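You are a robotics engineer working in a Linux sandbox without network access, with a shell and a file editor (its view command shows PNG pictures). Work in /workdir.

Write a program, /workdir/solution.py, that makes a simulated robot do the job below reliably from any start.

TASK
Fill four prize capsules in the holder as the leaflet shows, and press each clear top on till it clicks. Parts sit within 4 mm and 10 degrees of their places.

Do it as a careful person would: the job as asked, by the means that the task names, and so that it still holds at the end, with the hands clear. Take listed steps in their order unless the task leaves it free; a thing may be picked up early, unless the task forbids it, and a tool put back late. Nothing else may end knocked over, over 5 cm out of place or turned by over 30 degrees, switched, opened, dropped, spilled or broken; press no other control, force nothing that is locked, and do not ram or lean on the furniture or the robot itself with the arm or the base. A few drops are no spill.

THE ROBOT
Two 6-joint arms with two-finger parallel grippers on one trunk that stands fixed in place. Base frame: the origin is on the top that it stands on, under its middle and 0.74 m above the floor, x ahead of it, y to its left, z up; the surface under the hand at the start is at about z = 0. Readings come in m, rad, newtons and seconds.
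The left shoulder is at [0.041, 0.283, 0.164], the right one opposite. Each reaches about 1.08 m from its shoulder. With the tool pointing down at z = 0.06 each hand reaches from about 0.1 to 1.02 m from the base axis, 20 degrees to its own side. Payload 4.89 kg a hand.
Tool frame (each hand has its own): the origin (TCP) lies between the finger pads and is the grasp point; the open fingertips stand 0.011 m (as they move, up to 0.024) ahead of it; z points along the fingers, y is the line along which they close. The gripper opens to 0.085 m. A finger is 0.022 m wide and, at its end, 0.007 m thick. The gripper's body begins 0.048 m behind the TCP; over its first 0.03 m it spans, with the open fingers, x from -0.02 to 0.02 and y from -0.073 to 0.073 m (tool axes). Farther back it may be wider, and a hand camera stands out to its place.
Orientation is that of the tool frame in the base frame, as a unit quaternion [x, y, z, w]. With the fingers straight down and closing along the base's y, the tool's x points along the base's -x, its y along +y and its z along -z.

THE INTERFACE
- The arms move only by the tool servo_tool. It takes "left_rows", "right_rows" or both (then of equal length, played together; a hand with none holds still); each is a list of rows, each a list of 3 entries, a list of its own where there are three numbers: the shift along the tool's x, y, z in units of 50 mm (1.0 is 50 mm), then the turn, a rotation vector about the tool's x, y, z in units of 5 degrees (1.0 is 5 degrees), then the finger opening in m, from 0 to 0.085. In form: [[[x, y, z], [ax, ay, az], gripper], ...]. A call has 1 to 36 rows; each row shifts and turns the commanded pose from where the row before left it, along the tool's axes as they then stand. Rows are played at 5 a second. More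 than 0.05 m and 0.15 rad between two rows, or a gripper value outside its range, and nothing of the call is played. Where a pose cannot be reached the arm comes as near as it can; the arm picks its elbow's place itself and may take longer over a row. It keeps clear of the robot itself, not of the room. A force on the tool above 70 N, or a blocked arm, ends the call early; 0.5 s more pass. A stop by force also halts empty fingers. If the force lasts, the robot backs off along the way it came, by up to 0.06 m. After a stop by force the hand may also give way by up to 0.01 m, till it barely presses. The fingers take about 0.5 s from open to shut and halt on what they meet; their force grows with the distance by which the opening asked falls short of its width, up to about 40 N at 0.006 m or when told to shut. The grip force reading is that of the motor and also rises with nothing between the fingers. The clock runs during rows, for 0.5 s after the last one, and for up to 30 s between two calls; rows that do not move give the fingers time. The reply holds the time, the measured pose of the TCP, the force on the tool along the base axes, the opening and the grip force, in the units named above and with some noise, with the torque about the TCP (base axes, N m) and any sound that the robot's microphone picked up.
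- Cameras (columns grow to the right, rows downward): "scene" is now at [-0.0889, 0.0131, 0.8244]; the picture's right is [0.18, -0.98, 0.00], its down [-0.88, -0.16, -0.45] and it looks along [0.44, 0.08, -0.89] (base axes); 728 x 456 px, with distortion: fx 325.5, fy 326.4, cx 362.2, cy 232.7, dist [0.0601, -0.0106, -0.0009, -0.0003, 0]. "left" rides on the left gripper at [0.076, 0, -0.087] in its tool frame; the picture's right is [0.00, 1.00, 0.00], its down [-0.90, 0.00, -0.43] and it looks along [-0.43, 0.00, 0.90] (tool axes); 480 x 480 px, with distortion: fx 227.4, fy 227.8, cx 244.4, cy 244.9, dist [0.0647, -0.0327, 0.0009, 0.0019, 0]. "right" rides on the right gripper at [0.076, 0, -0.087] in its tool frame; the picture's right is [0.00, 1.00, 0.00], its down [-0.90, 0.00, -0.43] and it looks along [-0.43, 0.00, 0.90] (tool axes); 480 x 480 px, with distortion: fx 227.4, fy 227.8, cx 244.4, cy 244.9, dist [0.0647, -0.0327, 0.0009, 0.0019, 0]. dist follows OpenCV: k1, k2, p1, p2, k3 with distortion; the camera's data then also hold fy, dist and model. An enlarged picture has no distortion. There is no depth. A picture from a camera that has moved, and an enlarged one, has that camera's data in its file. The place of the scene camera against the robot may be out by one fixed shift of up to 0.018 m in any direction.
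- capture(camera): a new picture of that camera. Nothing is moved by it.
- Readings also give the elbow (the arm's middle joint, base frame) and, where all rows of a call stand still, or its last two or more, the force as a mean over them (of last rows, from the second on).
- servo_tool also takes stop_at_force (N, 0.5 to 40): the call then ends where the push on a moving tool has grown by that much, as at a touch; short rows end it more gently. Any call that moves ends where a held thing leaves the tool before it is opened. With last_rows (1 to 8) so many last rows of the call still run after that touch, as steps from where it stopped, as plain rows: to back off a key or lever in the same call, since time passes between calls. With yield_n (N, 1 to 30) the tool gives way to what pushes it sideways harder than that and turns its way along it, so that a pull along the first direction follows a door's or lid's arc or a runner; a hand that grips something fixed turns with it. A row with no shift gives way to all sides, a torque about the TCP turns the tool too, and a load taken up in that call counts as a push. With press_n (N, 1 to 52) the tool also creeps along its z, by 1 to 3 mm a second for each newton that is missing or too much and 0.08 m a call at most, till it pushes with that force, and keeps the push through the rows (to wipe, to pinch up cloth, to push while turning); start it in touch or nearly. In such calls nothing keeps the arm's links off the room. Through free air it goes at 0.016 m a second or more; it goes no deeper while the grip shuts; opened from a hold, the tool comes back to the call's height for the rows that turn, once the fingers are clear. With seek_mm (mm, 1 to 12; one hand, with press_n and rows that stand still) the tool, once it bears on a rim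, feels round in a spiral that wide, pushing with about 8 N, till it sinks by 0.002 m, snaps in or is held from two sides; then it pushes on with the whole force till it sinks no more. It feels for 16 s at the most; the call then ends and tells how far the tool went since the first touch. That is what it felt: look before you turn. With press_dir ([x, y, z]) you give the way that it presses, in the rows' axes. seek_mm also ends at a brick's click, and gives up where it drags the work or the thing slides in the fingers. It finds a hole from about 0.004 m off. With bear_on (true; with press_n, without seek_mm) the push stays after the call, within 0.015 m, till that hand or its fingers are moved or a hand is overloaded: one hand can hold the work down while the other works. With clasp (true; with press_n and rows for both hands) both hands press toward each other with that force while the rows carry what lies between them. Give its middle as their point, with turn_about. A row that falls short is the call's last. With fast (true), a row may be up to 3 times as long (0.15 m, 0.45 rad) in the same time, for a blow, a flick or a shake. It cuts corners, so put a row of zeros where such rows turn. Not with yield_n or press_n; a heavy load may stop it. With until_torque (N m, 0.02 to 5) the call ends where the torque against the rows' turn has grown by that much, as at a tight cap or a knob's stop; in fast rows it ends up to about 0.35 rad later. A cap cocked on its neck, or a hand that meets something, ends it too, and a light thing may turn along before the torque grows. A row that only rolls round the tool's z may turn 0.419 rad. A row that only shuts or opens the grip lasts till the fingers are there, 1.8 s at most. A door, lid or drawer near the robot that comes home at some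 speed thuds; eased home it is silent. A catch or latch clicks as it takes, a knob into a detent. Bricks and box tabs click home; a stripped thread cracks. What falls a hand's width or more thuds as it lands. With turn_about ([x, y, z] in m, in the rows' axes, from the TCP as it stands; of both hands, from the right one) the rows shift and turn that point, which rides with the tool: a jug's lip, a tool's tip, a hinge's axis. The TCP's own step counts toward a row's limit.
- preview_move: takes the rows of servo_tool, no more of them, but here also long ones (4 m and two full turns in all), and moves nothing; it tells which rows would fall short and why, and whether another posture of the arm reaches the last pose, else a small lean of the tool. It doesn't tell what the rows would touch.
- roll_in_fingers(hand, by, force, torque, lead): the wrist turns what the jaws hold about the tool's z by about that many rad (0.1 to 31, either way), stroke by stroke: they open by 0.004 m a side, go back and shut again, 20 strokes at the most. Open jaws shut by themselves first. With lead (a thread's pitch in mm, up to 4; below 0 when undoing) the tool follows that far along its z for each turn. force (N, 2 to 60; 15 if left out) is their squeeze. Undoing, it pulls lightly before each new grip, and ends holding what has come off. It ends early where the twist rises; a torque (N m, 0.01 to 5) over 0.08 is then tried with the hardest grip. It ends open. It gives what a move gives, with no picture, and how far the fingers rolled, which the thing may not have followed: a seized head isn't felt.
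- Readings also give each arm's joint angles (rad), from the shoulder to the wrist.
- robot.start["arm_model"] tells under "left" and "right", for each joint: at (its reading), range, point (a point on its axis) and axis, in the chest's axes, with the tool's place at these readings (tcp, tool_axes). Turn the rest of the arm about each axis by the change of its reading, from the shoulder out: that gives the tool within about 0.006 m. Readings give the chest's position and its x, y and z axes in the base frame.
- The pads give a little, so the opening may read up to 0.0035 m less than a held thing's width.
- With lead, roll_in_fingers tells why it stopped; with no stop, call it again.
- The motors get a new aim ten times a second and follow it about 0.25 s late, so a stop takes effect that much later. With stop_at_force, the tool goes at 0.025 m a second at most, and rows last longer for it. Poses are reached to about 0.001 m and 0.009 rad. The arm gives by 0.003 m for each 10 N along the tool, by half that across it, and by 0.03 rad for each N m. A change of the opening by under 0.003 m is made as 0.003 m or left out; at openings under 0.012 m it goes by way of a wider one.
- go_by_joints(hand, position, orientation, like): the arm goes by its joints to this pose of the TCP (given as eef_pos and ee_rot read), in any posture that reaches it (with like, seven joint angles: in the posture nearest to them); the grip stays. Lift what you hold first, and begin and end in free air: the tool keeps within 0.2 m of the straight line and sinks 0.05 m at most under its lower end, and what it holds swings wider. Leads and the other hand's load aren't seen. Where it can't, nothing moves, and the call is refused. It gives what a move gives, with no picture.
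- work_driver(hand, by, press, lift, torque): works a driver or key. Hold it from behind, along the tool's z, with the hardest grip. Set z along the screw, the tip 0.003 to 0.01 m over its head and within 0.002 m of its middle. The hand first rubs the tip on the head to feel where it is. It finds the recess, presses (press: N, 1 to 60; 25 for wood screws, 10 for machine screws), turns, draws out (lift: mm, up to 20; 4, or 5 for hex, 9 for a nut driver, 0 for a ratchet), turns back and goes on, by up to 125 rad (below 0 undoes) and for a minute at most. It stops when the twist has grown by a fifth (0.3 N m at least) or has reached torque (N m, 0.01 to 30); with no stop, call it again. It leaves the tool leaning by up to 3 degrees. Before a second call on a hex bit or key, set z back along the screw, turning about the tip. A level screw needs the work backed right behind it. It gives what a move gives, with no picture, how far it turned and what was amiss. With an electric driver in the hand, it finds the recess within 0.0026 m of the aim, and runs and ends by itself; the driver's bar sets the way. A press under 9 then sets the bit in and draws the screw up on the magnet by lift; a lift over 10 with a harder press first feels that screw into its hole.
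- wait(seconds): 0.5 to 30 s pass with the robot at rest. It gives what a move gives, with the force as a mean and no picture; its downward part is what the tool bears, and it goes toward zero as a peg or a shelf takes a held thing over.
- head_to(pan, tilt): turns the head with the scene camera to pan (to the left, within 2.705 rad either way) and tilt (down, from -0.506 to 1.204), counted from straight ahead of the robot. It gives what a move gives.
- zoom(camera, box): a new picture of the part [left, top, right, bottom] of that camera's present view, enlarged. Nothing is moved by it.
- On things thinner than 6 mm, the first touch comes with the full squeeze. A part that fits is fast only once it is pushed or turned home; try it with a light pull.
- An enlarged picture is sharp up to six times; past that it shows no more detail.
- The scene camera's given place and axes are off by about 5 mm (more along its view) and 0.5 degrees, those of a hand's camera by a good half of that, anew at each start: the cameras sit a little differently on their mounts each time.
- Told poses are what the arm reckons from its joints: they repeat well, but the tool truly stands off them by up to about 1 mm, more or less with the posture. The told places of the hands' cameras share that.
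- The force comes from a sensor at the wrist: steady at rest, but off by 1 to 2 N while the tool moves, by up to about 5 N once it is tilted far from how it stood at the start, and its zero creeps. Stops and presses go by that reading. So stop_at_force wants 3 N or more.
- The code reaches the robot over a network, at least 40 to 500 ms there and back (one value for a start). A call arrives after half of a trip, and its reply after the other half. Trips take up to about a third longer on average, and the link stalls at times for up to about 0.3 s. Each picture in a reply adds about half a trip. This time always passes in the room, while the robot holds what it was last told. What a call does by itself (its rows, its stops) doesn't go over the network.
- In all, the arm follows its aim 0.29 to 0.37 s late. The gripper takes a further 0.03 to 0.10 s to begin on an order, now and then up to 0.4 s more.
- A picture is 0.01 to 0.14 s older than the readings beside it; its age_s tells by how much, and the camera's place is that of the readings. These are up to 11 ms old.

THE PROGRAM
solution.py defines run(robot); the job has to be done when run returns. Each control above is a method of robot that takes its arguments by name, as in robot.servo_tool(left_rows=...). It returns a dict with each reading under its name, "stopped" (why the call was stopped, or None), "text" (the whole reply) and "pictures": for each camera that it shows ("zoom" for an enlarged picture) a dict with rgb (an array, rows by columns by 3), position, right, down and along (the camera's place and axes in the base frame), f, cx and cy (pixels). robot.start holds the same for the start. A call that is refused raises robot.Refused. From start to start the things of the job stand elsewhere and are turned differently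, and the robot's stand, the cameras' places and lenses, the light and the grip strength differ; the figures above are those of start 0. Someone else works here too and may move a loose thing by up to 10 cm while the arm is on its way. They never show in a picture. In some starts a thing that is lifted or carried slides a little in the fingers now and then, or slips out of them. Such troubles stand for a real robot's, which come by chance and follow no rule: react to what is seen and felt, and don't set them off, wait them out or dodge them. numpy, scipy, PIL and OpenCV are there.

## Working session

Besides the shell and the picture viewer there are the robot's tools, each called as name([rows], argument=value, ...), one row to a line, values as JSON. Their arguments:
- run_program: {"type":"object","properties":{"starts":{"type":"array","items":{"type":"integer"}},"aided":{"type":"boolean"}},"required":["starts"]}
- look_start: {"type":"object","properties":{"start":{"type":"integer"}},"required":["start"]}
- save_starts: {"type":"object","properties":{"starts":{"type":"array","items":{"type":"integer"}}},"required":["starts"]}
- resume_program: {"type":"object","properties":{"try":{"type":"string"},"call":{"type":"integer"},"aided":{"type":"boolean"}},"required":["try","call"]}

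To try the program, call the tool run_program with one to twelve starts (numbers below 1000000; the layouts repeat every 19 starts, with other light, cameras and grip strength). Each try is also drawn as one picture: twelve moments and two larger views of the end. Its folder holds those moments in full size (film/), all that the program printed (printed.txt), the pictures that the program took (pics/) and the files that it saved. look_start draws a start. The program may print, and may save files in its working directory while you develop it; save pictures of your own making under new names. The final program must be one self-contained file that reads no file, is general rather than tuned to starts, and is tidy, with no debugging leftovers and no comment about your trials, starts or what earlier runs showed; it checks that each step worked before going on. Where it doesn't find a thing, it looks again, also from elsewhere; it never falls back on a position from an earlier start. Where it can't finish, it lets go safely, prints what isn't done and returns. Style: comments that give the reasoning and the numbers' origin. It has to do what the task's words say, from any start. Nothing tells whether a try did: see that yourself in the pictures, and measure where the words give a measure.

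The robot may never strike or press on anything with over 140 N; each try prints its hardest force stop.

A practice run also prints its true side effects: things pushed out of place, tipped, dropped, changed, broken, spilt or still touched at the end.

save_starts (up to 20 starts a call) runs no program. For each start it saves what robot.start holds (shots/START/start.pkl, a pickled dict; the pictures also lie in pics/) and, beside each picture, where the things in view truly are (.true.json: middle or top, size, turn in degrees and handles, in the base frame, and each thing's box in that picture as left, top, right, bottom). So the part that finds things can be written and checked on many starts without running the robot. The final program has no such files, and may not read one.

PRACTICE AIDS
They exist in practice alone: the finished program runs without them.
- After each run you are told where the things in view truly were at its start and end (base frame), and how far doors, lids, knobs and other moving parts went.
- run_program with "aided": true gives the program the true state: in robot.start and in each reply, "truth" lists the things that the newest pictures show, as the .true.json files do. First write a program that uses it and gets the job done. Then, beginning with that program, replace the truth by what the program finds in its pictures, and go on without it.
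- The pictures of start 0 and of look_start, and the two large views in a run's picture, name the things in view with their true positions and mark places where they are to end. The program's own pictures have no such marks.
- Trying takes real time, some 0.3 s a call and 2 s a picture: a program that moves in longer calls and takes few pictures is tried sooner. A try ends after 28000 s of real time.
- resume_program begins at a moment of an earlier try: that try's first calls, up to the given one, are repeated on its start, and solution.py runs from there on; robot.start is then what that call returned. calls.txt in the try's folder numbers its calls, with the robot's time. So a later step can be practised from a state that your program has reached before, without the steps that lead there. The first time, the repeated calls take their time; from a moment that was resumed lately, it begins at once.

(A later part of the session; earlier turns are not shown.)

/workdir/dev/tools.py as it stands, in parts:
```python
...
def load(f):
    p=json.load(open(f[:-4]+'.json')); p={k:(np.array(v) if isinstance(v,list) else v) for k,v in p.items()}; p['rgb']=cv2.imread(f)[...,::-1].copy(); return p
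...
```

run_program(starts=[0,8,23,26], aided=true)

```text
start 0: the program ran to its end; ended at 1175 s after 810 calls; force stops 16, the hardest at 115 N; side effects: none; picture: runs/020_start0/film.png
truly, at the start (base frame, m): capsule cup middle [0.014, 0.16, 0.014], turned 38.0 degrees; dice prize middle [0.258, 0.254, 0.009], turned 103.0 degrees; capsule cup middle [0.251, 0.148, 0.014], turned -159.0 degrees; heart prize middle [0.346, -0.197, 0.008], turned 144.0 degrees; capsule cup middle [0.326, 0.294, 0.014], turned -175.0 degrees; flower prize middle [0.159, 0.264, 0.008], turned 149.0 degrees; capsule cup middle [0.368, 0.214, 0.014], turned -165.0 degrees; star prize middle [0.296, -0.173, 0.008], turned 168.0 degrees; capsule top middle [0.363, 0.094, 0.014], turned 176.0 degrees; capsule top middle [0.149, -0.266, 0.014], turned -32.0 degrees; capsule top middle [0.216, -0.165, 0.014], turned 127.0 degrees; capsule top middle [0.285, -0.274, 0.014], turned 176.0 degrees; leaflet middle [0.525, 0.01, 0.133], turned -91.0 degrees; twine reel middle [0.57, -0.48, 0.03], turned -100.0 degrees; twine reel middle [0.57, 0.48, 0.03], turned 180.0 degrees
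truly, at the end (base frame, m): capsule cup middle [0.014, 0.16, 0.014], turned 38.0 degrees; dice prize middle [0.163, 0.159, 0.009], turned -89.0 degrees; capsule cup middle [0.251, 0.148, 0.014], turned -159.0 degrees; heart prize middle [0.35, -0.284, 0.008], turned -173.0 degrees; capsule cup middle [0.326, 0.294, 0.014], turned -175.0 degrees; flower prize middle [0.142, 0.229, 0.008], turned -109.0 degrees; capsule cup middle [0.368, 0.214, 0.014], turned -165.0 degrees; star prize middle [0.37, -0.17, 0.008], turned 52.0 degrees; capsule top middle [0.363, 0.094, 0.014], turned 176.0 degrees; capsule top middle [0.149, -0.266, 0.014], turned -32.0 degrees; capsule top middle [0.216, -0.165, 0.014], turned 127.0 degrees; capsule top middle [0.285, -0.274, 0.014], turned 176.0 degrees; twine reel middle [0.57, 0.48, 0.03], turned 180.0 degrees; twine reel middle [0.56, 0.59, 0.03], turned -140.0 degrees; leaflet middle [0.525, 0.01, 0.133], turned -91.0 degrees
                                                                                                                                                                                                                                                                                                                                                                                                                                                                                                                                                                                                                                                                                                                                                                                                                                                                                                                                                                                                                                                                                                                                                                                                                                                                                                                                                                                                                                                                       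                                                                                                                                                                                                                                                                                                                                                                                                                                                                                                                                                                                                                                                                                                                                                                                                                                                                                                                                                                                                                                                                                                            
[810 1174s] end

start 8: the program ran to its end; ended at 1451 s after 976 calls; force stops 0; side effects: none; picture: runs/020_start8/film.png
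truly, at the start (base frame, m): capsule cup middle [0.343, 0.021, 0.014], turned 48.0 degrees; dice prize middle [0.179, 0.119, 0.009], turned 175.0 degrees; capsule cup middle [0.258, 0.314, 0.014], turned -37.0 degrees; heart prize middle [0.362, -0.253, 0.008], turned 47.0 degrees; capsule cup middle [0.351, 0.114, 0.014], turned -2.0 degrees; flower prize middle [0.382, 0.223, 0.008], turned 168.0 degrees; capsule cup middle [0.269, 0.126, 0.014], turned -161.0 degrees; star prize middle [0.356, -0.146, 0.008], turned 65.0 degrees; capsule top middle [0.096, -0.003, 0.014], turned 41.0 degrees; capsule top middle [0.185, -0.408, 0.014], turned -1.0 degrees; capsule top middle [0.329, -0.403, 0.014], turned 121.0 degrees; capsule top middle [0.075, -0.177, 0.014], turned 85.0 degrees; leaflet middle [0.512, -0.094, 0.133], turned -90.0 degrees; twine reel middle [0.57, -0.53, 0.03], turned -100.0 degrees
truly, at the end (base frame, m): capsule cup middle [0.343, 0.021, 0.014], turned 48.0 degrees; dice prize middle [0.165, 0.124, 0.009], turned -84.0 degrees; capsule cup middle [0.258, 0.314, 0.014], turned -37.0 degrees; heart prize middle [0.272, -0.232, 0.007], turned 128.0 degrees; capsule cup middle [0.351, 0.114, 0.014], turned -2.0 degrees; flower prize middle [0.306, 0.184, 0.011], turned -8.0 degrees; capsule cup middle [0.269, 0.126, 0.014], turned -161.0 degrees; star prize middle [0.333, -0.263, 0.008], turned -110.0 degrees; capsule top middle [0.096, -0.003, 0.014], turned 41.0 degrees; capsule top middle [0.185, -0.408, 0.014], turned -1.0 degrees; capsule top middle [0.329, -0.403, 0.014], turned 121.0 degrees; capsule top middle [0.075, -0.177, 0.014], turned 85.0 degrees; leaflet middle [0.512, -0.094, 0.133], turned -90.0 degrees; twine reel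 middle [0.57, 0.43, 0.03], turned -180.0 degrees; twine reel middle [0.57, -0.53, 0.03], turned -100.0 degrees; twine reel middle [0.56, 0.54, 0.03], turned -140.0 degrees
                                                                                                                                                                                                                                                                                                                                                                                                                                                                                                                                                                                                                                                                                                                                                                                                                                                                                                                                                                                                                                                                                                                                                                                                                                                                                                                                                                                                                                                                                                                                                                                                                                                                                                                                                                                                                                                                                                                                                                                                                                                                                                                                                                                                                                                                                                                   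                                                                                                                                                                                                                                                                
[976 1451s] end

start 23: the program ran to its end; ended at 1447 s after 954 calls; force stops 0; side effects: none; picture: runs/020_start23/film.png
truly, at the start (base frame, m): capsule cup middle [0.183, 0.156, 0.014], turned -159.0 degrees; dice prize middle [0.421, -0.012, 0.009], turned 134.0 degrees; capsule cup middle [0.297, 0.431, 0.014], turned 140.0 degrees; heart prize middle [0.1, -0.168, 0.008], turned -133.0 degrees; capsule cup middle [0.186, 0.029, 0.014], turned 117.0 degrees; flower prize middle [0.399, 0.117, 0.008], turned 49.0 degrees; capsule cup middle [0.237, 0.304, 0.014], turned 70.0 degrees; star prize middle [0.395, 0.055, 0.008], turned -27.0 degrees; capsule top middle [0.351, -0.234, 0.014], turned 142.0 degrees; capsule top middle [0.216, -0.187, 0.014], turned -23.0 degrees; capsule top middle [0.397, -0.107, 0.014], turned 122.0 degrees; capsule top middle [0.191, -0.075, 0.014], turned 153.0 degrees; leaflet middle [0.57, 0.105, 0.133], turned -86.0 degrees; twine reel middle [0.62, -0.38, 0.03], turned -100.0 degrees; twine reel middle [0.62, 0.58, 0.03], turned 180.0 degrees; twine reel middle [0.61, 0.69, 0.03], turned -140.0 degrees
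truly, at the end (base frame, m): capsule cup middle [0.183, 0.156, 0.014], turned -159.0 degrees; dice prize middle [0.323, -0.05, 0.009], turned -168.0 degrees; capsule cup middle [0.297, 0.431, 0.014], turned 140.0 degrees; heart prize middle [0.238, -0.153, 0.007], turned 166.0 degrees; capsule cup middle [0.186, 0.029, 0.014], turned 117.0 degrees; flower prize middle [0.315, 0.351, 0.008], turned 55.0 degrees; capsule cup middle [0.237, 0.304, 0.014], turned 70.0 degrees; star prize middle [0.346, 0.243, 0.008], turned -15.0 degrees; capsule top middle [0.351, -0.234, 0.014], turned 142.0 degrees; capsule top middle [0.216, -0.187, 0.014], turned -23.0 degrees; capsule top middle [0.397, -0.107, 0.014], turned 122.0 degrees; capsule top middle [0.191, -0.075, 0.014], turned 153.0 degrees; leaflet middle [0.57, 0.105, 0.133], turned -86.0 degrees; twine reel middle [0.62, 0.58, 0.03], turned 180.0 degrees; large flower middle [0.19, -0.89, 0.018], turned -39.0 degrees; large flower middle [0.11, -0.85, 0.018], turned -90.0 degrees
                                                                                                                                                                                                                                                                                                                                                                                                                                                                                                                                                                                                                                                                                                                                                                                                                                                                                                                                                                                                                                                                                                                                                                                                                                                                                                                                                                                                   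                                                                                                                                                                                                                                                                                                                                                                                                                                                                                                                                                                                                                                                                                                                                                                                                                                                                                                                                                                                                                                                                                                                                                                                
[954 1447s] end

start 26: the program ran to its end; ended at 1754 s after 974 calls; force stops 0; side effects: none; picture: runs/020_start26/film.png
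truly, at the start (base frame, m): capsule cup middle [0.378, 0.124, 0.014], turned 148.0 degrees; dice prize middle [0.159, 0.094, 0.009], turned 150.0 degrees; capsule cup middle [0.218, 0.058, 0.014], turned 102.0 degrees; heart prize middle [0.42, -0.243, 0.008], turned -51.0 degrees; capsule cup middle [0.163, -0.203, 0.014], turned 6.0 degrees; flower prize middle [0.198, -0.026, 0.008], turned 19.0 degrees; capsule cup middle [0.256, 0.276, 0.014], turned -87.0 degrees; capsule top middle [0.294, -0.287, 0.014], turned 80.0 degrees; capsule top middle [0.19, -0.291, 0.014], turned 175.0 degrees; capsule top middle [0.422, -0.003, 0.014], turned -148.0 degrees; capsule top middle [0.275, -0.422, 0.014], turned -141.0 degrees; leaflet middle [0.586, -0.156, 0.133], turned -91.0 degrees; twine reel middle [0.62, 0.38, 0.03], turned -180.0 degrees; twine reel middle [0.61, 0.49, 0.03], turned -140.0 degrees; twine reel middle [0.62, -0.58, 0.03], turned -100.0 degrees
truly, at the end (base frame, m): capsule cup middle [0.378, 0.124, 0.014], turned 148.0 degrees; dice prize middle [0.343, 0.05, 0.009], turned -45.0 degrees; capsule cup middle [0.218, 0.058, 0.014], turned 102.0 degrees; heart prize middle [0.413, -0.237, 0.008], turned -113.0 degrees; capsule cup middle [0.163, -0.203, 0.014], turned 6.0 degrees; flower prize middle [0.122, -0.124, 0.008], turned -33.0 degrees; capsule cup middle [0.256, 0.276, 0.014], turned -87.0 degrees; star prize middle [0.395, -0.343, 0.008], turned -140.0 degrees; capsule top middle [0.294, -0.287, 0.014], turned 80.0 degrees; capsule top middle [0.19, -0.291, 0.014], turned 175.0 degrees; capsule top middle [0.422, -0.003, 0.014], turned -148.0 degrees; capsule top middle [0.275, -0.422, 0.014], turned -141.0 degrees; case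 cover middle [0.392, 0.588, 0.058], turned -90.0 degrees; drip board middle [0.251, 0.61, 0.003], turned -90.0 degrees; taper case middle [0.257, 0.85, 0.007], turned -90.0 degrees; taper insert middle [0.375, 0.85, 0.008], turned -90.0 degrees
                                                                                                                                                                                                                                                                                                                                                                                                                                                                                                                                                                                                                                                                                                                                                                                                                                                                                                                                                                                                                                                                                                                                                                                                                                                                                                                                                                                                                                                                                                                                                                                                                                                                                                                                                                                                                                                                                                                                                                                                                                                                                                                                                                                                                                          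                                                                                                                                                                                                                                                                                                                                         
[974 1753s] end
```

```bash
cd /workdir; python3 - <<'E'
import pickle,glob,numpy as np
R=[dict(r,run=f.split('/')[1]) for f in sorted(glob.glob('runs/020_*/drops.pkl')) for r in pickle.load(open(f,'rb'))]
for v in 'ABCDEF':
    rs=[r for r in R if r['v']==v]
    print(v,len(rs),'tumbled',sum(r['tilt']>20 for r in rs))
    for k in ('heart','die','star','flower'):
        print('   ',k,' | '.join(f"{r['angle']:.0f}: {r['d'][0]*1e3:.0f},{r['d'][1]*1e3:.0f} {r['yaw']:.0f}°"+(f" T{r['tilt']}" if r['tilt']>5 else '') for r in rs if r['kind']==k))
print([(r['v'],r['kind'][0],r['gap'],r['mid']) for r in R if r['mid']][:16])
E
grep -n "servo {" runs/020_start0/printed.txt | head -20 | cut -c1-230
```

```text
A 29 tumbled 10
    heart -90: -6,18 64° T90 | 42: -30,10 130° T90 | -42: 28,4 -70° T180 | 0: 15,-3 42° | -42: 1,-7 71° T90 | -42: 8,13 7° | 0: 6,-4 23° T180 | -42: 25,-19 104°
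    die 0: -5,5 1° | -90: -1,-0 0° | 0: -0,0 0° | -90: 0,0 0° | -90: 0,-1 0° | -90: 0,0 1° | -90: 0,0 0° | -90: 12,-0 3°
    star 18: 0,3 -1° | 18: -1,9 -15° | -54: 2,6 -4° T180 | -54: 3,-2 -4° | 54: -32,-30 -21° T180 | 54: 1,-5 -13° | 54: 2,-1 -7° T180 | -54: -8,12 -31° T90
    flower 18: 4,7 14° | -90: -0,-26 46° | 54: -0,-16 -1° | -90: -13,-2 -4° | -90: -30,36 -14° T90
B 31 tumbled 8
    heart -42: -14,-14 34° T180 | -90: -23,-33 97° | 42: -38,4 81° | 0: 0,-1 16° T90 | -42: 24,-2 -13° | 42: -6,9 -29° | -90: -9,-39 57° T180 | 42: 3,9 -62° T90
    die 0: -0,0 -1° | 0: -0,1 0° | 0: -0,-19 -1° | -90: -0,0 0° | -90: -1,-7 49° | -90: 0,0 0° | -90: -15,1 1° | -90: -2,-1 0°
    star -18: 1,-11 -1° | 18: 5,8 -4° | 54: -2,8 -34° T90 | -54: -2,-14 9° | -90: 4,11 4° | -54: -2,-11 1° | -54: 2,6 1° | -90: -13,-12 30° T180
    flower 54: 4,6 -6° | 18: -17,3 -4° T90 | -54: -4,-1 -13° | -18: 1,1 0° | -90: 2,9 1° | 54: 1,4 18° | -54: -1,-23 74° T90
C 15 tumbled 6
    heart -90: 7,25 51° T90 | -42: 12,-4 14° T180 | 42: 3,13 -64° T90 | 42: -22,6 88° T90
    die 0: -0,0 1° | 0: 1,1 -1° | -90: 0,-18 -2° | -90: 0,0 0°
    star -90: -3,-25 -1° | -18: -0,-8 73° T90 | -54: -2,-13 -5° | -18: -5,-7 3°
    flower 18: -12,8 3° | -54: 0,-15 -3° | -54: -28,40 1° T180
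D 15 tumbled 5
    heart -42: 1,22 126° T180 | 0: 0,0 -4° | -42: -19,1 -40° T90 | 42: -9,6 -14°
    die 0: -1,0 0° | -90: -0,-0 3° | -90: -2,2 2° | -90: -1,1 2°
    star -90: -5,-8 16° | 18: -1,-17 4° | 54: 16,-5 81° T90 | -54: -9,14 -44° T90
    flower 18: 0,21 0° | -54: -5,14 -48° T90 | 54: -0,10 2°
E 11 tumbled 2
    heart 42: -1,0 -9° | 0: -7,3 10° | 42: 16,7 58° T90
    die -90: -0,2 0° | 0: 3,-10 -12° | -90: 0,0 0° | -90: 1,-1 0°
    star 54: 1,-21 -45° T90 | 18: -22,2 39°
    flower 18: 3,-23 6° | 54: 3,-5 -7°
F 15 tumbled 7
    heart -42: -35,-24 -167° T180 | -42: 18,2 -2° T90 | -42: 22,27 -161° T90 | -42: -29,-4 -17° T90
    die 0: 11,0 0° | 0: -0,0 -1° | -90: -0,2 0° | -90: -1,-0 0°
    star -90: -5,-19 3° | 18: -22,15 -27° T90 | -90: -11,-1 35° T90 | 18: 1,4 -76° T90
    flower 18: 7,24 24° | -18: 3,2 -2° | -90: -16,-0 -2°
[(np.str_('F'), 'h', 0.0208, (0.0215, 0.2)), (np.str_('C'), 'h', 0.0211, (0.0211, 0.0)), (np.str_('B'), 'h', 0.0208, (0.0215, 0.1)), (np.str_('E'), 'h', 0.0208, (0.0215, 0.1)), ('B', 'h', 0.0211, (0.0224, 0.1)), (np.str_('F'), 'd', 0.0182, (0.0191, 0.1)), (np.str_('C'), 'd', 0.0182, (0.0182, 0.1)), (np.str_('B'), 'd', 0.0182, (0.0191, 0.0)), (np.str_('E'), 'd', 0.0182, (0.0195, 0.0)), ('B', 'd', 0.0182, (0.0191, 0.1)), (np.str_('F'), 's', 0.0215, (0.0228, 0.1)), (np.str_('C'), 's', 0.0215, (0.0215, 0.1)), (np.str_('B'), 's', 0.0215, (0.0228, 0.1)), ('B', 's', 0.0215, (0.0228, 0.0)), (np.str_('B'), 'f', 0.0208, (0.0221, 0.0)), (np.str_('E'), 'h', 0.0224, (0.0231, 0.1))]
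174:[586 870s]   servo {} stopped in row 1 (right hand): the held thing left the tool; the commanded pose is now the [0.3421, -0.1595, 0.0769] [0.1, 0.3, -0.9]
226:[739 1087s]   servo {} stopped in row 2 (left hand): the held thing left the tool; the commanded pose is now the  [0.2324, 0.2446, 0.0392] [1.2, -0.3, 1.7]
260:[776 1133s]   servo {} stopped in row 3 (left hand): the force on the tool passed its limit at 88 N (the readings [0.6071, 0.3822, 0.1765] [0.7, -0.4, -0.1]
263:[778 1135s]   servo {} stopped in row 4 (left hand): the force on the tool passed its limit at 100 N (the reading [0.611, 0.3854, 0.174] [0.9, -0.1, 0.3]
266:[780 1138s]   servo {} stopped in row 5 (left hand): the force on the tool passed its limit at 85 N (the readings [0.6136, 0.386, 0.1769] [1.4, 0.1, 0.1]
269:[782 1140s]   servo {} stopped in row 6 (left hand): the force on the tool passed its limit at 80 N (the readings [0.6138, 0.3782, 0.1784] [1.5, -0.4, 0.1]
272:[784 1143s]   servo {} stopped in row 5 (left hand): the force on the tool passed its limit at 94 N (the readings [0.6108, 0.3719, 0.179] [1.5, 0.0, 0.5]
275:[786 1145s]   servo {} stopped in row 3 (left hand): the force on the tool passed its limit at 106 N (the reading [0.6132, 0.3682, 0.1804] [2.1, -1.1, 0.6]
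280:[791 1151s]   servo {} stopped in row 4 (left hand): the force on the tool passed its limit at 84 N (the readings [0.61, 0.366, 0.1831] [1.9, 0.0, 0.0]
283:[793 1154s]   servo {} stopped in row 4 (left hand): the force on the tool passed its limit at 96 N (the readings [0.6099, 0.3602, 0.1824] [-0.2, 1.2, -0.2]
286:[796 1157s]   servo {} stopped in row 2 (left hand): the force on the tool passed its limit at 115 N (the reading [0.602, 0.3653, 0.1838] [1.4, 0.4, 0.1]
289:[798 1160s]   servo {} stopped in row 7 (left hand): the force on the tool passed its limit at 70 N (the readings [0.5862, 0.3515, 0.1863] [-2.7, 1.1, 1.3]
292:[800 1162s]   servo {} stopped in row 3 (left hand): the force on the tool passed its limit at 70 N (the readings [0.586, 0.3369, 0.1879] [-4.5, -0.2, 2.2]
295:[802 1164s]   servo {} stopped in row 4 (left hand): the force on the tool passed its limit at 80 N (the readings [0.5952, 0.3187, 0.1882] [-2.2, -0.3, -0.1]
298:[804 1167s]   servo {} stopped in row 7 (left hand): the force on the tool passed its limit at 79 N (the readings [0.6093, 0.3038, 0.1835] [1.6, -0.3, -0.8]
301:[806 1170s]   servo {} stopped in row 6 (left hand): the force on the tool passed its limit at 81 N (the readings [0.6118, 0.3036, 0.1821] [1.1, -0.3, -0.2]
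304:[808 1172s]   servo {} stopped in row 6 (left hand): the force on the tool passed its limit at 75 N (the readings [0.6104, 0.3063, 0.1813] [1.2, -1.3, 0.3]
307:[810 1174s]   servo {} stopped in row 6 (left hand): the force on the tool passed its limit at 88 N (the readings [0.6124, 0.3138, 0.1817] [1.7, -0.5, 0.2]
```

```bash
cd /workdir; sed -n 245,268p runs/020_start0/printed.txt | cut -c1-330; ls runs/020_start0/film
```

```text
[762 1113s] note 1 top(0.15,-0.27)1.2 top(0.22,-0.17)1.0 pink(0.01,0.17)1.0 top(0.38,0.59)0.4 top(0.31,0.59)0.3 die(0.42,-0.19)0.6 top(0.29,-0.27)1.1 heart(0.35,-0.28)1.0 star(0.37,-0.17)1.0 die(0.43,0.07)0.7 die(0.43,0.10)0.6 die(0.43,0.21)0.5 die(0.43,0.15)0.5 die(0.43,0.18)0.5 die(0.43,0.13)0.6 flower(0.14,0.23)0.6 die(0.42,0
the left hand cannot get to [ 0.14  0.23  0.08 -4.71  0.  ]
[762 1113s] RECOVER [0.436, 0.32, 0.181, 0.349, 0.0] 
[765 1117s] note 1 top(0.15,-0.27)1.2 top(0.22,-0.17)1.0 pink(0.01,0.17)1.0 top(0.38,0.59)0.4 top(0.31,0.59)0.3 die(0.42,-0.19)0.6 top(0.29,-0.27)1.1 heart(0.35,-0.28)1.0 star(0.37,-0.17)1.0 die(0.43,0.07)0.7 die(0.43,0.10)0.6 die(0.43,0.21)0.5 die(0.43,0.15)0.5 die(0.43,0.18)0.5 die(0.43,0.13)0.6 flower(0.14,0.23)0.6 die(0.42,0
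the left hand cannot get to [ 0.14  0.23  0.08 -4.71  0.  ]
[765 1117s] RECOVER [0.478, 0.335, 0.181, 0.349, 0.0] 
[768 1121s] note 1 top(0.15,-0.27)1.2 top(0.22,-0.17)1.0 pink(0.01,0.17)1.0 top(0.38,0.59)0.4 top(0.31,0.59)0.3 die(0.42,-0.19)0.6 top(0.29,-0.27)1.1 heart(0.35,-0.28)1.0 star(0.37,-0.17)1.0 die(0.43,0.07)0.7 die(0.43,0.10)0.6 die(0.43,0.21)0.5 die(0.43,0.15)0.5 die(0.43,0.18)0.5 die(0.43,0.13)0.6 flower(0.14,0.23)0.6 die(0.42,0
the left hand cannot get to [ 0.14  0.23  0.08 -4.71  0.  ]
[768 1121s] RECOVER [0.518, 0.35, 0.181, 0.349, 0.0] 
[771 1125s] note 1 top(0.15,-0.27)1.2 top(0.22,-0.17)1.0 pink(0.01,0.17)1.0 top(0.38,0.59)0.4 top(0.31,0.59)0.3 die(0.42,-0.19)0.6 top(0.29,-0.27)1.1 heart(0.35,-0.28)1.0 star(0.37,-0.17)1.0 die(0.43,0.07)0.7 die(0.43,0.10)0.6 die(0.43,0.21)0.5 die(0.43,0.15)0.5 die(0.43,0.18)0.5 die(0.43,0.13)0.6 flower(0.14,0.23)0.6 die(0.42,0
the left hand cannot get to [ 0.14  0.23  0.08 -4.71  0.  ]
[771 1125s] RECOVER [0.559, 0.365, 0.182, 0.349, 0.0] 
[774 1129s] note 1 top(0.15,-0.27)1.2 top(0.22,-0.17)1.0 pink(0.01,0.17)1.0 top(0.38,0.59)0.4 top(0.31,0.59)0.3 die(0.42,-0.19)0.6 top(0.29,-0.27)1.1 heart(0.35,-0.28)1.0 star(0.37,-0.17)1.0 die(0.43,0.07)0.7 die(0.43,0.10)0.6 die(0.43,0.21)0.5 die(0.43,0.15)0.5 die(0.43,0.18)0.5 die(0.43,0.13)0.6 flower(0.14,0.23)0.6 die(0.42,0
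the left hand cannot get to [ 0.14  0.23  0.08 -4.71  0.  ]
[774 1129s] RECOVER [0.6, 0.38, 0.181, 0.349, 0.0] 
[776 1133s]   servo {} stopped in row 3 (left hand): the force on the tool passed its limit at 88 N (the readings [0.6071, 0.3822, 0.1765] [0.7, -0.4, -0.1]
the left hand cannot get to [ 0.14  0.23  0.08 -4.71  0.  ]
[776 1133s] RECOVER [0.607, 0.382, 0.176, 0.332, -0.108] stopped in row 3 (left hand): the force on the tool passed its limit at 88 N (the readings
[778 1135s]   servo {} stopped in row 4 (left hand): the force on the tool passed its limit at 100 N (the reading [0.611, 0.3854, 0.174] [0.9, -0.1, 0.3]
the left hand cannot get to [ 0.14  0.23  0.08 -4.71  0.  ]
[778 1135s] RECOVER [0.611, 0.385, 0.174, 0.166, -0.143] stopped in row 4 (left hand): the force on the tool passed its limit at 100 N (the reading
[780 1138s]   servo {} stopped in row 5 (left hand): the force on the tool passed its limit at 85 N (the readings [0.6136, 0.386, 0.1769] [1.4, 0.1, 0.1]
the left hand cannot get to [ 0.14  0.23  0.08 -4.71  0.  ]
[780 1138s] RECOVER [0.614, 0.386, 0.177, -0.04, -0.172] stopped in row 5 (left hand): the force on the tool passed its limit at 85 N (the readings
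00_0s.png
01_42s.png
02_88s.png
03_145s.png
04_201s.png
05_282s.png
06_391s.png
07_541s.png
08_708s.png
09_873s.png
10_1021s.png
11_1175s.png
```

View /workdir/runs/020_start0/film.png

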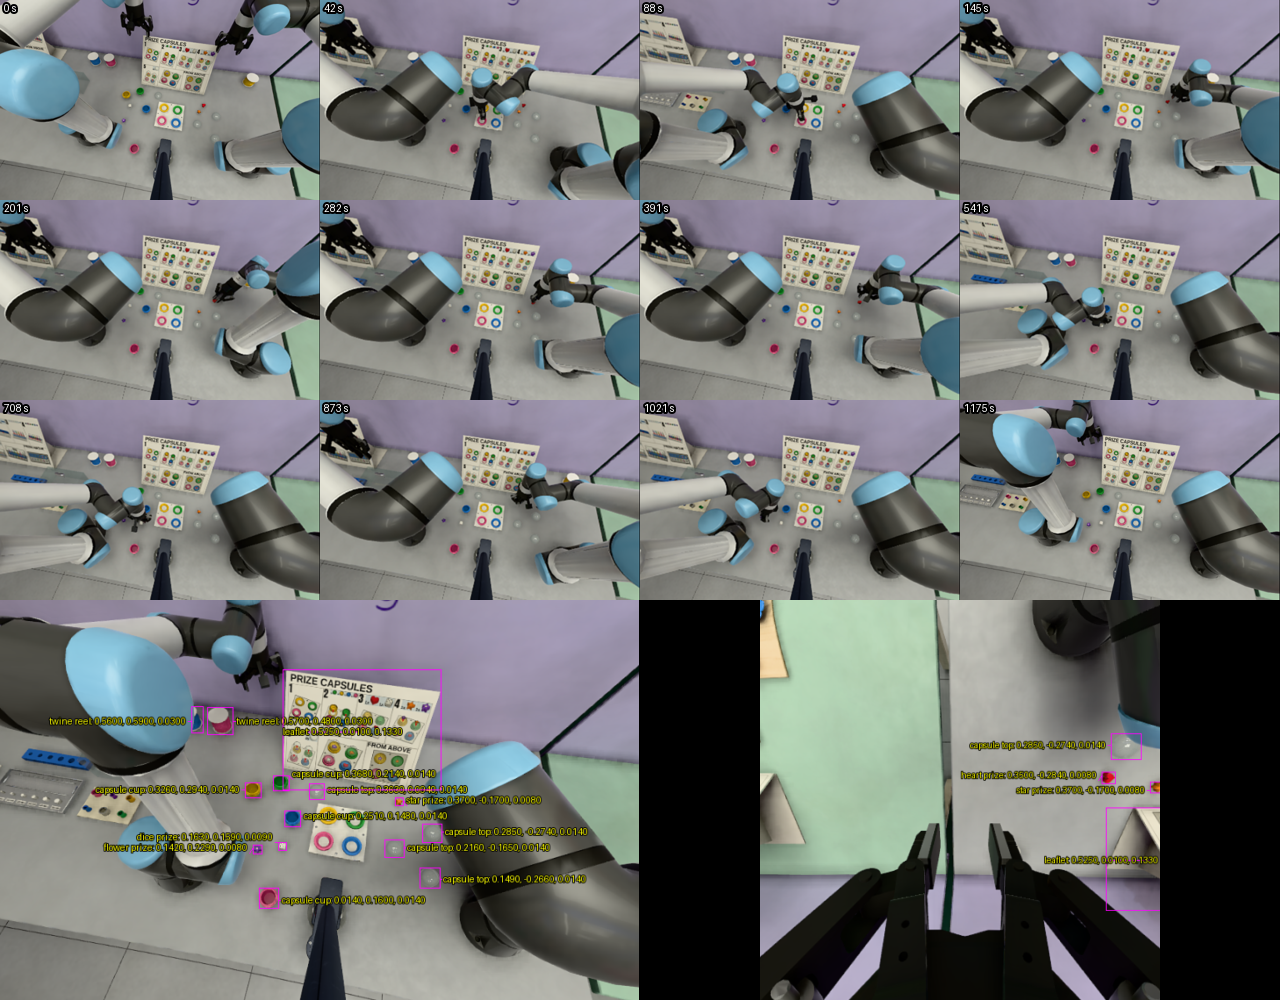

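```bash
cd /workdir; python3 -c "import mujoco" 2>&1 | tail -1; python3 - <<'E'
import pickle,glob,numpy as np,re
for f in sorted(glob.glob('runs/020_*/drops.pkl')):
    R=pickle.load(open(f,'rb'))
    print(f, ' '.join(f"{r['v']}{r['kind'][0]}{r['z0'][0]*1e3:.1f}/{r['tilt0']}" for r in R))
E
grep -h -v "^\[" runs/020_*/printed.txt | cut -c1-90 | sort | uniq -c | sort -rn | head -20
echo; grep -h "held" runs/020_*/printed.txt | awk '{print}' | python3 -c "
import sys,re
for l in sys.stdin:
    m=re.search(r'exp err \[(.*?)\] yaw (\S+) tilt (\d+)/(\d+)',l)
    if m:
        e=eval(m.group(1))
        if max(map(abs,e))>2.4 or abs(int(m.group(3))-int(m.group(4)))>4: print(l.strip()[:190])
" | head -30
```

```text
runs/020_start0/drops.pkl Fh19.0/0 Ch16.0/180 Dh16.0/0 Bh17.0/180 Ah17.0/180 Eh15.0/0 Ah18.0/0 Bh16.0/180 Ad14.0/0 Fd16.0/0 Dd15.0/0 Cd13.0/0 Bd14.0/0 Ed12.0/0 Ad14.0/0 Bd14.0/0 Fs19.0/0 Cs17.0/0 Ds16.0/0 Bs16.0/0 As16.0/0 As17.0/0 Bs15.0/0 Bf16.0/0
runs/020_start23/drops.pkl Eh15.0/0 Fh18.0/0 Bh16.0/180 Ah16.0/0 Ch16.0/180 Dh17.0/0 Ah16.0/0 Bh17.0/0 Dd14.0/0 Ed11.0/1 Ad13.0/0 Fd15.0/0 Cd14.0/0 Bd14.0/0 Ad13.0/0 Bd14.0/0 Cs16.0/0 As16.0/180 Es15.0/180 Ds17.0/0 Bs17.0/0 Fs19.0/180 As17.0/0 Bs16.0/0 Af17.0/0 Df17.0/0 Cf16.0/0 Ef14.0/0 Bf17.0/0 Ff18.0/0 Af17.0/0 Bf17.0/0
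runs/020_start26/drops.pkl Ah16.0/0 Bh16.0/180 Dh16.0/0 Eh15.0/180 Ch18.0/0 Fh18.0/0 Ah16.0/0 Bh17.0/0 Ad13.0/0 Ed12.0/0 Cd14.0/0 Bd14.0/0 Dd13.0/0 Fd15.0/0 Ad13.0/0 Bd13.0/0 Fs19.0/0 Cs17.0/0 Bs16.0/0 As17.0/0 Ds16.0/180 As17.0/0 Bs16.0/0 Ff19.0/0 Bf17.0/0 Ef14.0/0 Df16.0/0 Cf17.0/0 Af17.0/0 Bf17.0/0
runs/020_start8/drops.pkl Ch16.0/0 Dh18.0/0 Bh16.0/0 Ah16.0/180 Fh19.0/180 Ah16.0/180 Bh17.0/0 Ed12.0/0 Dd14.0/0 Bd14.0/0 Cd12.0/0 Ad13.0/0 Fd15.0/0 Ad13.0/0 Bd13.0/0 Fs18.0/0 As16.0/180 Es15.0/180 Cs17.0/0 Ds17.0/0 Bs16.0/0 As16.0/0 Bs17.0/180 Df16.0/0 Cf17.0/0 Bf16.0/0 Af17.0/0 Ff19.0/0 Af17.0/0 Bf16.0/0
     24 the left hand cannot get to [ 0.14  0.23  0.08 -4.71  0.  ]
      7 the fingers missed the flower
      4 the star slipped out of the fingers
      4                                                                                           
      3 the fingers missed the star
      3 the fingers missed the heart
      1 the part slipped out of the fingers
      1 the left hand cannot get to [ 0.14  0.23  0.09 -4.71  0.  ]
      1 the heart slipped out of the fingers
      1 the heart is not where it was seen
      1 the flower slipped out of the fingers
      1 the flower is not where it was seen
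      1 the fingers missed the die

[103 160s]  held heart q 0.88 moved [0.6, -0.4, 0.0] err [0.3, 0.1, 0.6] yaw 180 tilt 0/180 | exp err [-0.3, 0.6, 0.6] yaw 180 tilt 0/180 gap 0.0211 19.4
[157 240s]  held heart q 0.89 moved [0.6, -0.0, 0.0] err [-0.2, 0.5, 0.1] yaw 180 tilt 0/180 | exp err [-0.2, 1.1, 0.1] yaw 180 tilt 0/180 gap 0.0208 18.8
[177 268s]  held heart q 0.90 moved [0.9, -0.4, -0.1] err [0.3, -0.1, 0.6] yaw -180 tilt 0/180 | exp err [0.2, 0.9, 0.5] yaw -180 tilt 0/180 gap 0.0211 19.4
[304 464s]  held heart q 0.88 moved [0.4, 0.0, -0.0] err [0.5, 1.1, 0.2] yaw 179 tilt 0/180 | exp err [0.5, 0.7, 0.2] yaw 179 tilt 0/180 gap 0.0211 22.5
[149 240s]  held heart q 0.91 moved [0.9, -0.0, -0.0] err [-0.2, -0.6, 0.2] yaw -180 tilt 1/180 | exp err [-0.8, -1.3, 0.2] yaw 180 tilt 0/180 gap 0.0207 17.6
[187 296s]  held heart q 0.87 moved [0.1, 0.3, 0.0] err [-1.3, -0.7, -0.0] yaw 180 tilt 0/180 | exp err [-1.1, -1.0, -0.0] yaw 180 tilt 0/180 gap 0.0231 19.3
[205 325s]  held heart q 0.88 moved [0.1, -0.3, 0.0] err [-1.6, -0.3, -0.0] yaw -179 tilt 0/180 | exp err [-1.3, -0.2, 0.0] yaw 180 tilt 0/180 gap 0.0207 17.2
[223 350s]  held heart q 0.89 moved [0.7, -0.0, 0.0] err [-0.8, 0.6, -0.0] yaw 180 tilt 0/180 | exp err [-0.7, -0.1, -0.0] yaw 180 tilt 0/180 gap 0.0211 18.0
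[529 805s]  held star q 0.88 moved [0.5, 1.1, -0.0] err [-1.1, 1.0, -0.3] yaw 179 tilt 0/180 | exp err [0.0, 0.6, -0.3] yaw 179 tilt 0/180 gap 0.0218 17.8
[558 847s]  held star q 0.90 moved [0.1, -0.0, 0.1] err [-1.3, 1.8, -0.5] yaw 180 tilt 0/180 | exp err [-1.2, 1.7, -0.4] yaw 180 tilt 0/180 gap 0.0218 18.1
[670 1024s]  held star q 0.88 moved [0.3, 1.1, 0.1] err [0.4, 1.5, -0.3] yaw 180 tilt 0/180 | exp err [1.5, 1.5, -0.2] yaw 179 tilt 0/180 gap 0.0218 18.5
[124 232s]  held heart q 0.88 moved [-0.1, 0.4, -0.1] err [0.4, 0.2, 0.3] yaw -180 tilt 0/180 | exp err [0.1, -0.1, 0.2] yaw -180 tilt 0/180 gap 0.0207 16.9
[175 324s]  held heart q 0.91 moved [0.3, 0.1, -0.4] err [-0.5, 0.4, 0.9] yaw 180 tilt 0/180 | exp err [-0.2, 0.6, 0.5] yaw 180 tilt 0/180 gap 0.0207 17.4
[669 1204s]  held star q 0.91 moved [0.6, 0.2, 0.1] err [-1.0, 0.2, -0.2] yaw 180 tilt 0/180 | exp err [-0.5, 0.6, -0.1] yaw -180 tilt 0/180 gap 0.0215 21.6
[194 294s]  held heart q 0.88 moved [0.4, -0.6, 0.3] err [-1.4, -0.5, -0.3] yaw 180 tilt 0/180 | exp err [-1.0, 0.1, -0.0] yaw 180 tilt 0/180 gap 0.0207 20.7
[210 322s]  held heart q 0.83 moved [1.0, 0.6, 0.0] err [0.3, -0.9, 0.2] yaw 180 tilt 0/180 | exp err [-0.6, -0.1, 0.2] yaw 180 tilt 0/180 gap 0.0233 27.3
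[227 344s]  held heart q 0.69 moved [0.3, 0.5, -0.0] err [0.4, -1.1, -0.5] yaw 179 tilt 1/180 | exp err [0.4, -0.5, -0.5] yaw 179 tilt 0/180 gap 0.0207 17.4
[283 433s]  held heart q 0.85 moved [-0.0, -0.3, -0.0] err [-1.1, -0.7, 0.4] yaw -180 tilt 0/180 | exp err [-0.9, -0.5, 0.4] yaw 179 tilt 0/180 gap 0.0207 20.2
[536 799s]  held star q 0.86 moved [0.4, -0.8, 0.0] err [-2.1, -1.6, -0.5] yaw 180 tilt 0/180 | exp err [-1.2, -1.7, -0.5] yaw 180 tilt 0/180 gap 0.0215 20.4
[577 854s]  held star q 0.88 moved [0.5, -0.0, -0.1] err [-1.9, -2.7, -0.1] yaw 179 tilt 0/180 | exp err [-1.7, -2.2, -0.2] yaw 179 tilt 0/180 gap 0.0215 20.6
[708 1046s]  held star q 0.88 moved [0.5, 0.2, -0.3] err [0.1, -2.0, 0.1] yaw 107 tilt 0/180 | exp err [-0.3, -1.5, -0.2] yaw 108 tilt 0/180 gap 0.0218 20.4
```

```bash
cd /workdir; python3 - <<'E'
import pickle,glob,numpy as np
R=[dict(r,run=f.split('/')[1]) for f in sorted(glob.glob('runs/020_*/drops.pkl')) for r in pickle.load(open(f,'rb'))]
for v in 'ABCDEF':
    print(v,[ (k,sum(abs(r['tilt']-r['tilt0'])==90 for r in R if r['v']==v and r['kind']==k),sum(abs(r['tilt']-r['tilt0'])==180 for r in R if r['v']==v and r['kind']==k),sum(1 for r in R if r['v']==v and r['kind']==k)) for k in ('heart','star','flower')])
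E
grep -h -B2 -A0 "missed\|slipped" runs/020_*/printed.txt | grep -v "^--" | cut -c1-140 | grep -v " lie " | head -50
```

```text
A [('heart', 3, 2, 8), ('star', 1, 1, 8), ('flower', 1, 0, 5)]
B [('heart', 2, 4, 8), ('star', 1, 0, 8), ('flower', 2, 0, 7)]
C [('heart', 3, 0, 4), ('star', 1, 0, 4), ('flower', 0, 1, 3)]
D [('heart', 1, 1, 4), ('star', 2, 0, 4), ('flower', 1, 0, 3)]
E [('heart', 1, 0, 3), ('star', 1, 1, 2), ('flower', 0, 0, 2)]
F [('heart', 3, 1, 4), ('star', 3, 0, 4), ('flower', 0, 0, 3)]
[585 870s]  held star q 0.87 moved [0.8, -0.0, 0.0] err [0.3, 0.5, 0.3] yaw -0 tilt 0/0 | exp err [1.1, 0.8, 0.3] yaw -0 tilt 0/0 gap 0.0215
[586 870s]   servo {} stopped in row 1 (right hand): the held thing left the tool; the commanded pose is now the [0.3421, -0.1595, 0.0769] [
the star slipped out of the fingers
[596 884s] pick star right [0.379, -0.182, 0.036, -0.639, 0.0]
the fingers missed the star
[721 1059s] pick flower left [0.233, 0.243, 0.036, 0.77, 0.0]
the fingers missed the flower
[735 1079s] pick flower left [0.232, 0.244, 0.036, 0.759, 0.0]
[739 1087s]   servo {} stopped in row 2 (left hand): the held thing left the tool; the commanded pose is now the  [0.2324, 0.2446, 0.0392] [
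the fingers missed the flower
[76 125s] pick heart right [0.302, -0.139, 0.036, 0.708, 0.0]
the fingers missed the heart
[327 498s] pick die right [0.301, -0.053, 0.039, 1.988, 0.0]
the fingers missed the die
[540 820s] pick star left [0.374, 0.266, 0.036, -0.469, 0.0]
the fingers missed the star
[714 1094s] pick star left [0.341, 0.262, 0.034, 1.27, 0.0]
[722 1108s]  held star q 0.88 moved [0.2, 1.3, -0.0] err [-1.2, 0.1, -0.3] yaw -0 tilt 1/0 | exp err [0.1, -0.2, -0.3] yaw -0 tilt 0/0 gap 0
the star slipped out of the fingers
[567 1025s]  aside -0.55
[569 1032s]   servo {} stopped in row 17 (right hand): the held thing left the tool; the commanded pose is now th [0.398, -0.3383, 0.0713] [
the part slipped out of the fingers
[613 1112s] pick star right [0.385, -0.311, 0.034, 1.862, 0.0]
[619 1123s]  held star q 0.95 moved [0.3, 0.0, 0.3] err [-0.4, 1.2, -0.3] yaw -0 tilt 0/0 | exp err [-0.4, 1.5, 0.0] yaw -0 tilt 0/0 gap 0.0
the star slipped out of the fingers
[751 1354s] pick flower right [0.131, -0.094, 0.034, -1.784, 0.0]
[756 1366s]   servo {} stopped in row 5 (right hand): the held thing left the tool; the commanded pose is now the [0.1311, -0.0947, 0.0764] 
the flower slipped out of the fingers
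[822 1473s] pick flower right [0.127, -0.11, 0.036, 0.249, 0.0]
the fingers missed the flower
[78 128s] pick heart right [0.344, -0.247, 0.036, -2.448, 0.0]
[82 135s]   servo {} stopped in row 3 (right hand): the held thing left the tool; the commanded pose is now the [0.3457, -0.2471, 0.0388] [-
the fingers missed the heart
[90 143s] pick heart right [0.342, -0.249, 0.036, -2.402, 0.0]
[94 151s]   servo {} stopped in row 4 (right hand): the held thing left the tool; the commanded pose is now the [0.3419, -0.2491, 0.0373] [0
the fingers missed the heart
[102 159s] pick heart right [0.341, -0.251, 0.036, -2.393, 0.0]
[107 168s]   servo {} stopped in row 3 (right hand): the held thing left the tool; the commanded pose is now the [0.3411, -0.2508, 0.0563] [
the heart slipped out of the fingers
[547 811s] pick star right [0.336, -0.281, 0.036, -1.339, 0.0]
[552 819s]   servo {} stopped in row 2 (right hand): the held thing left the tool; the commanded pose is now the [0.3353, -0.2806, 0.0506] [
the star slipped out of the fingers
[559 828s] pick star right [0.33, -0.281, 0.036, 0.529, 0.0]
[563 836s]   servo {} stopped in row 3 (right hand): the held thing left the tool; the commanded pose is now the [0.3302, -0.2806, 0.0389] [
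the fingers missed the star
[859 1272s] pick flower left [0.298, 0.2, 0.036, -2.451, 0.0]
the fingers missed the flower
[871 1288s] pick flower left [0.298, 0.2, 0.036, -3.087, 0.0]
[875 1296s]   servo {} stopped in row 4 (left hand): the held thing left the tool; the commanded pose is now the  [0.2975, 0.2001, 0.0353] [
the fingers missed the flower
```

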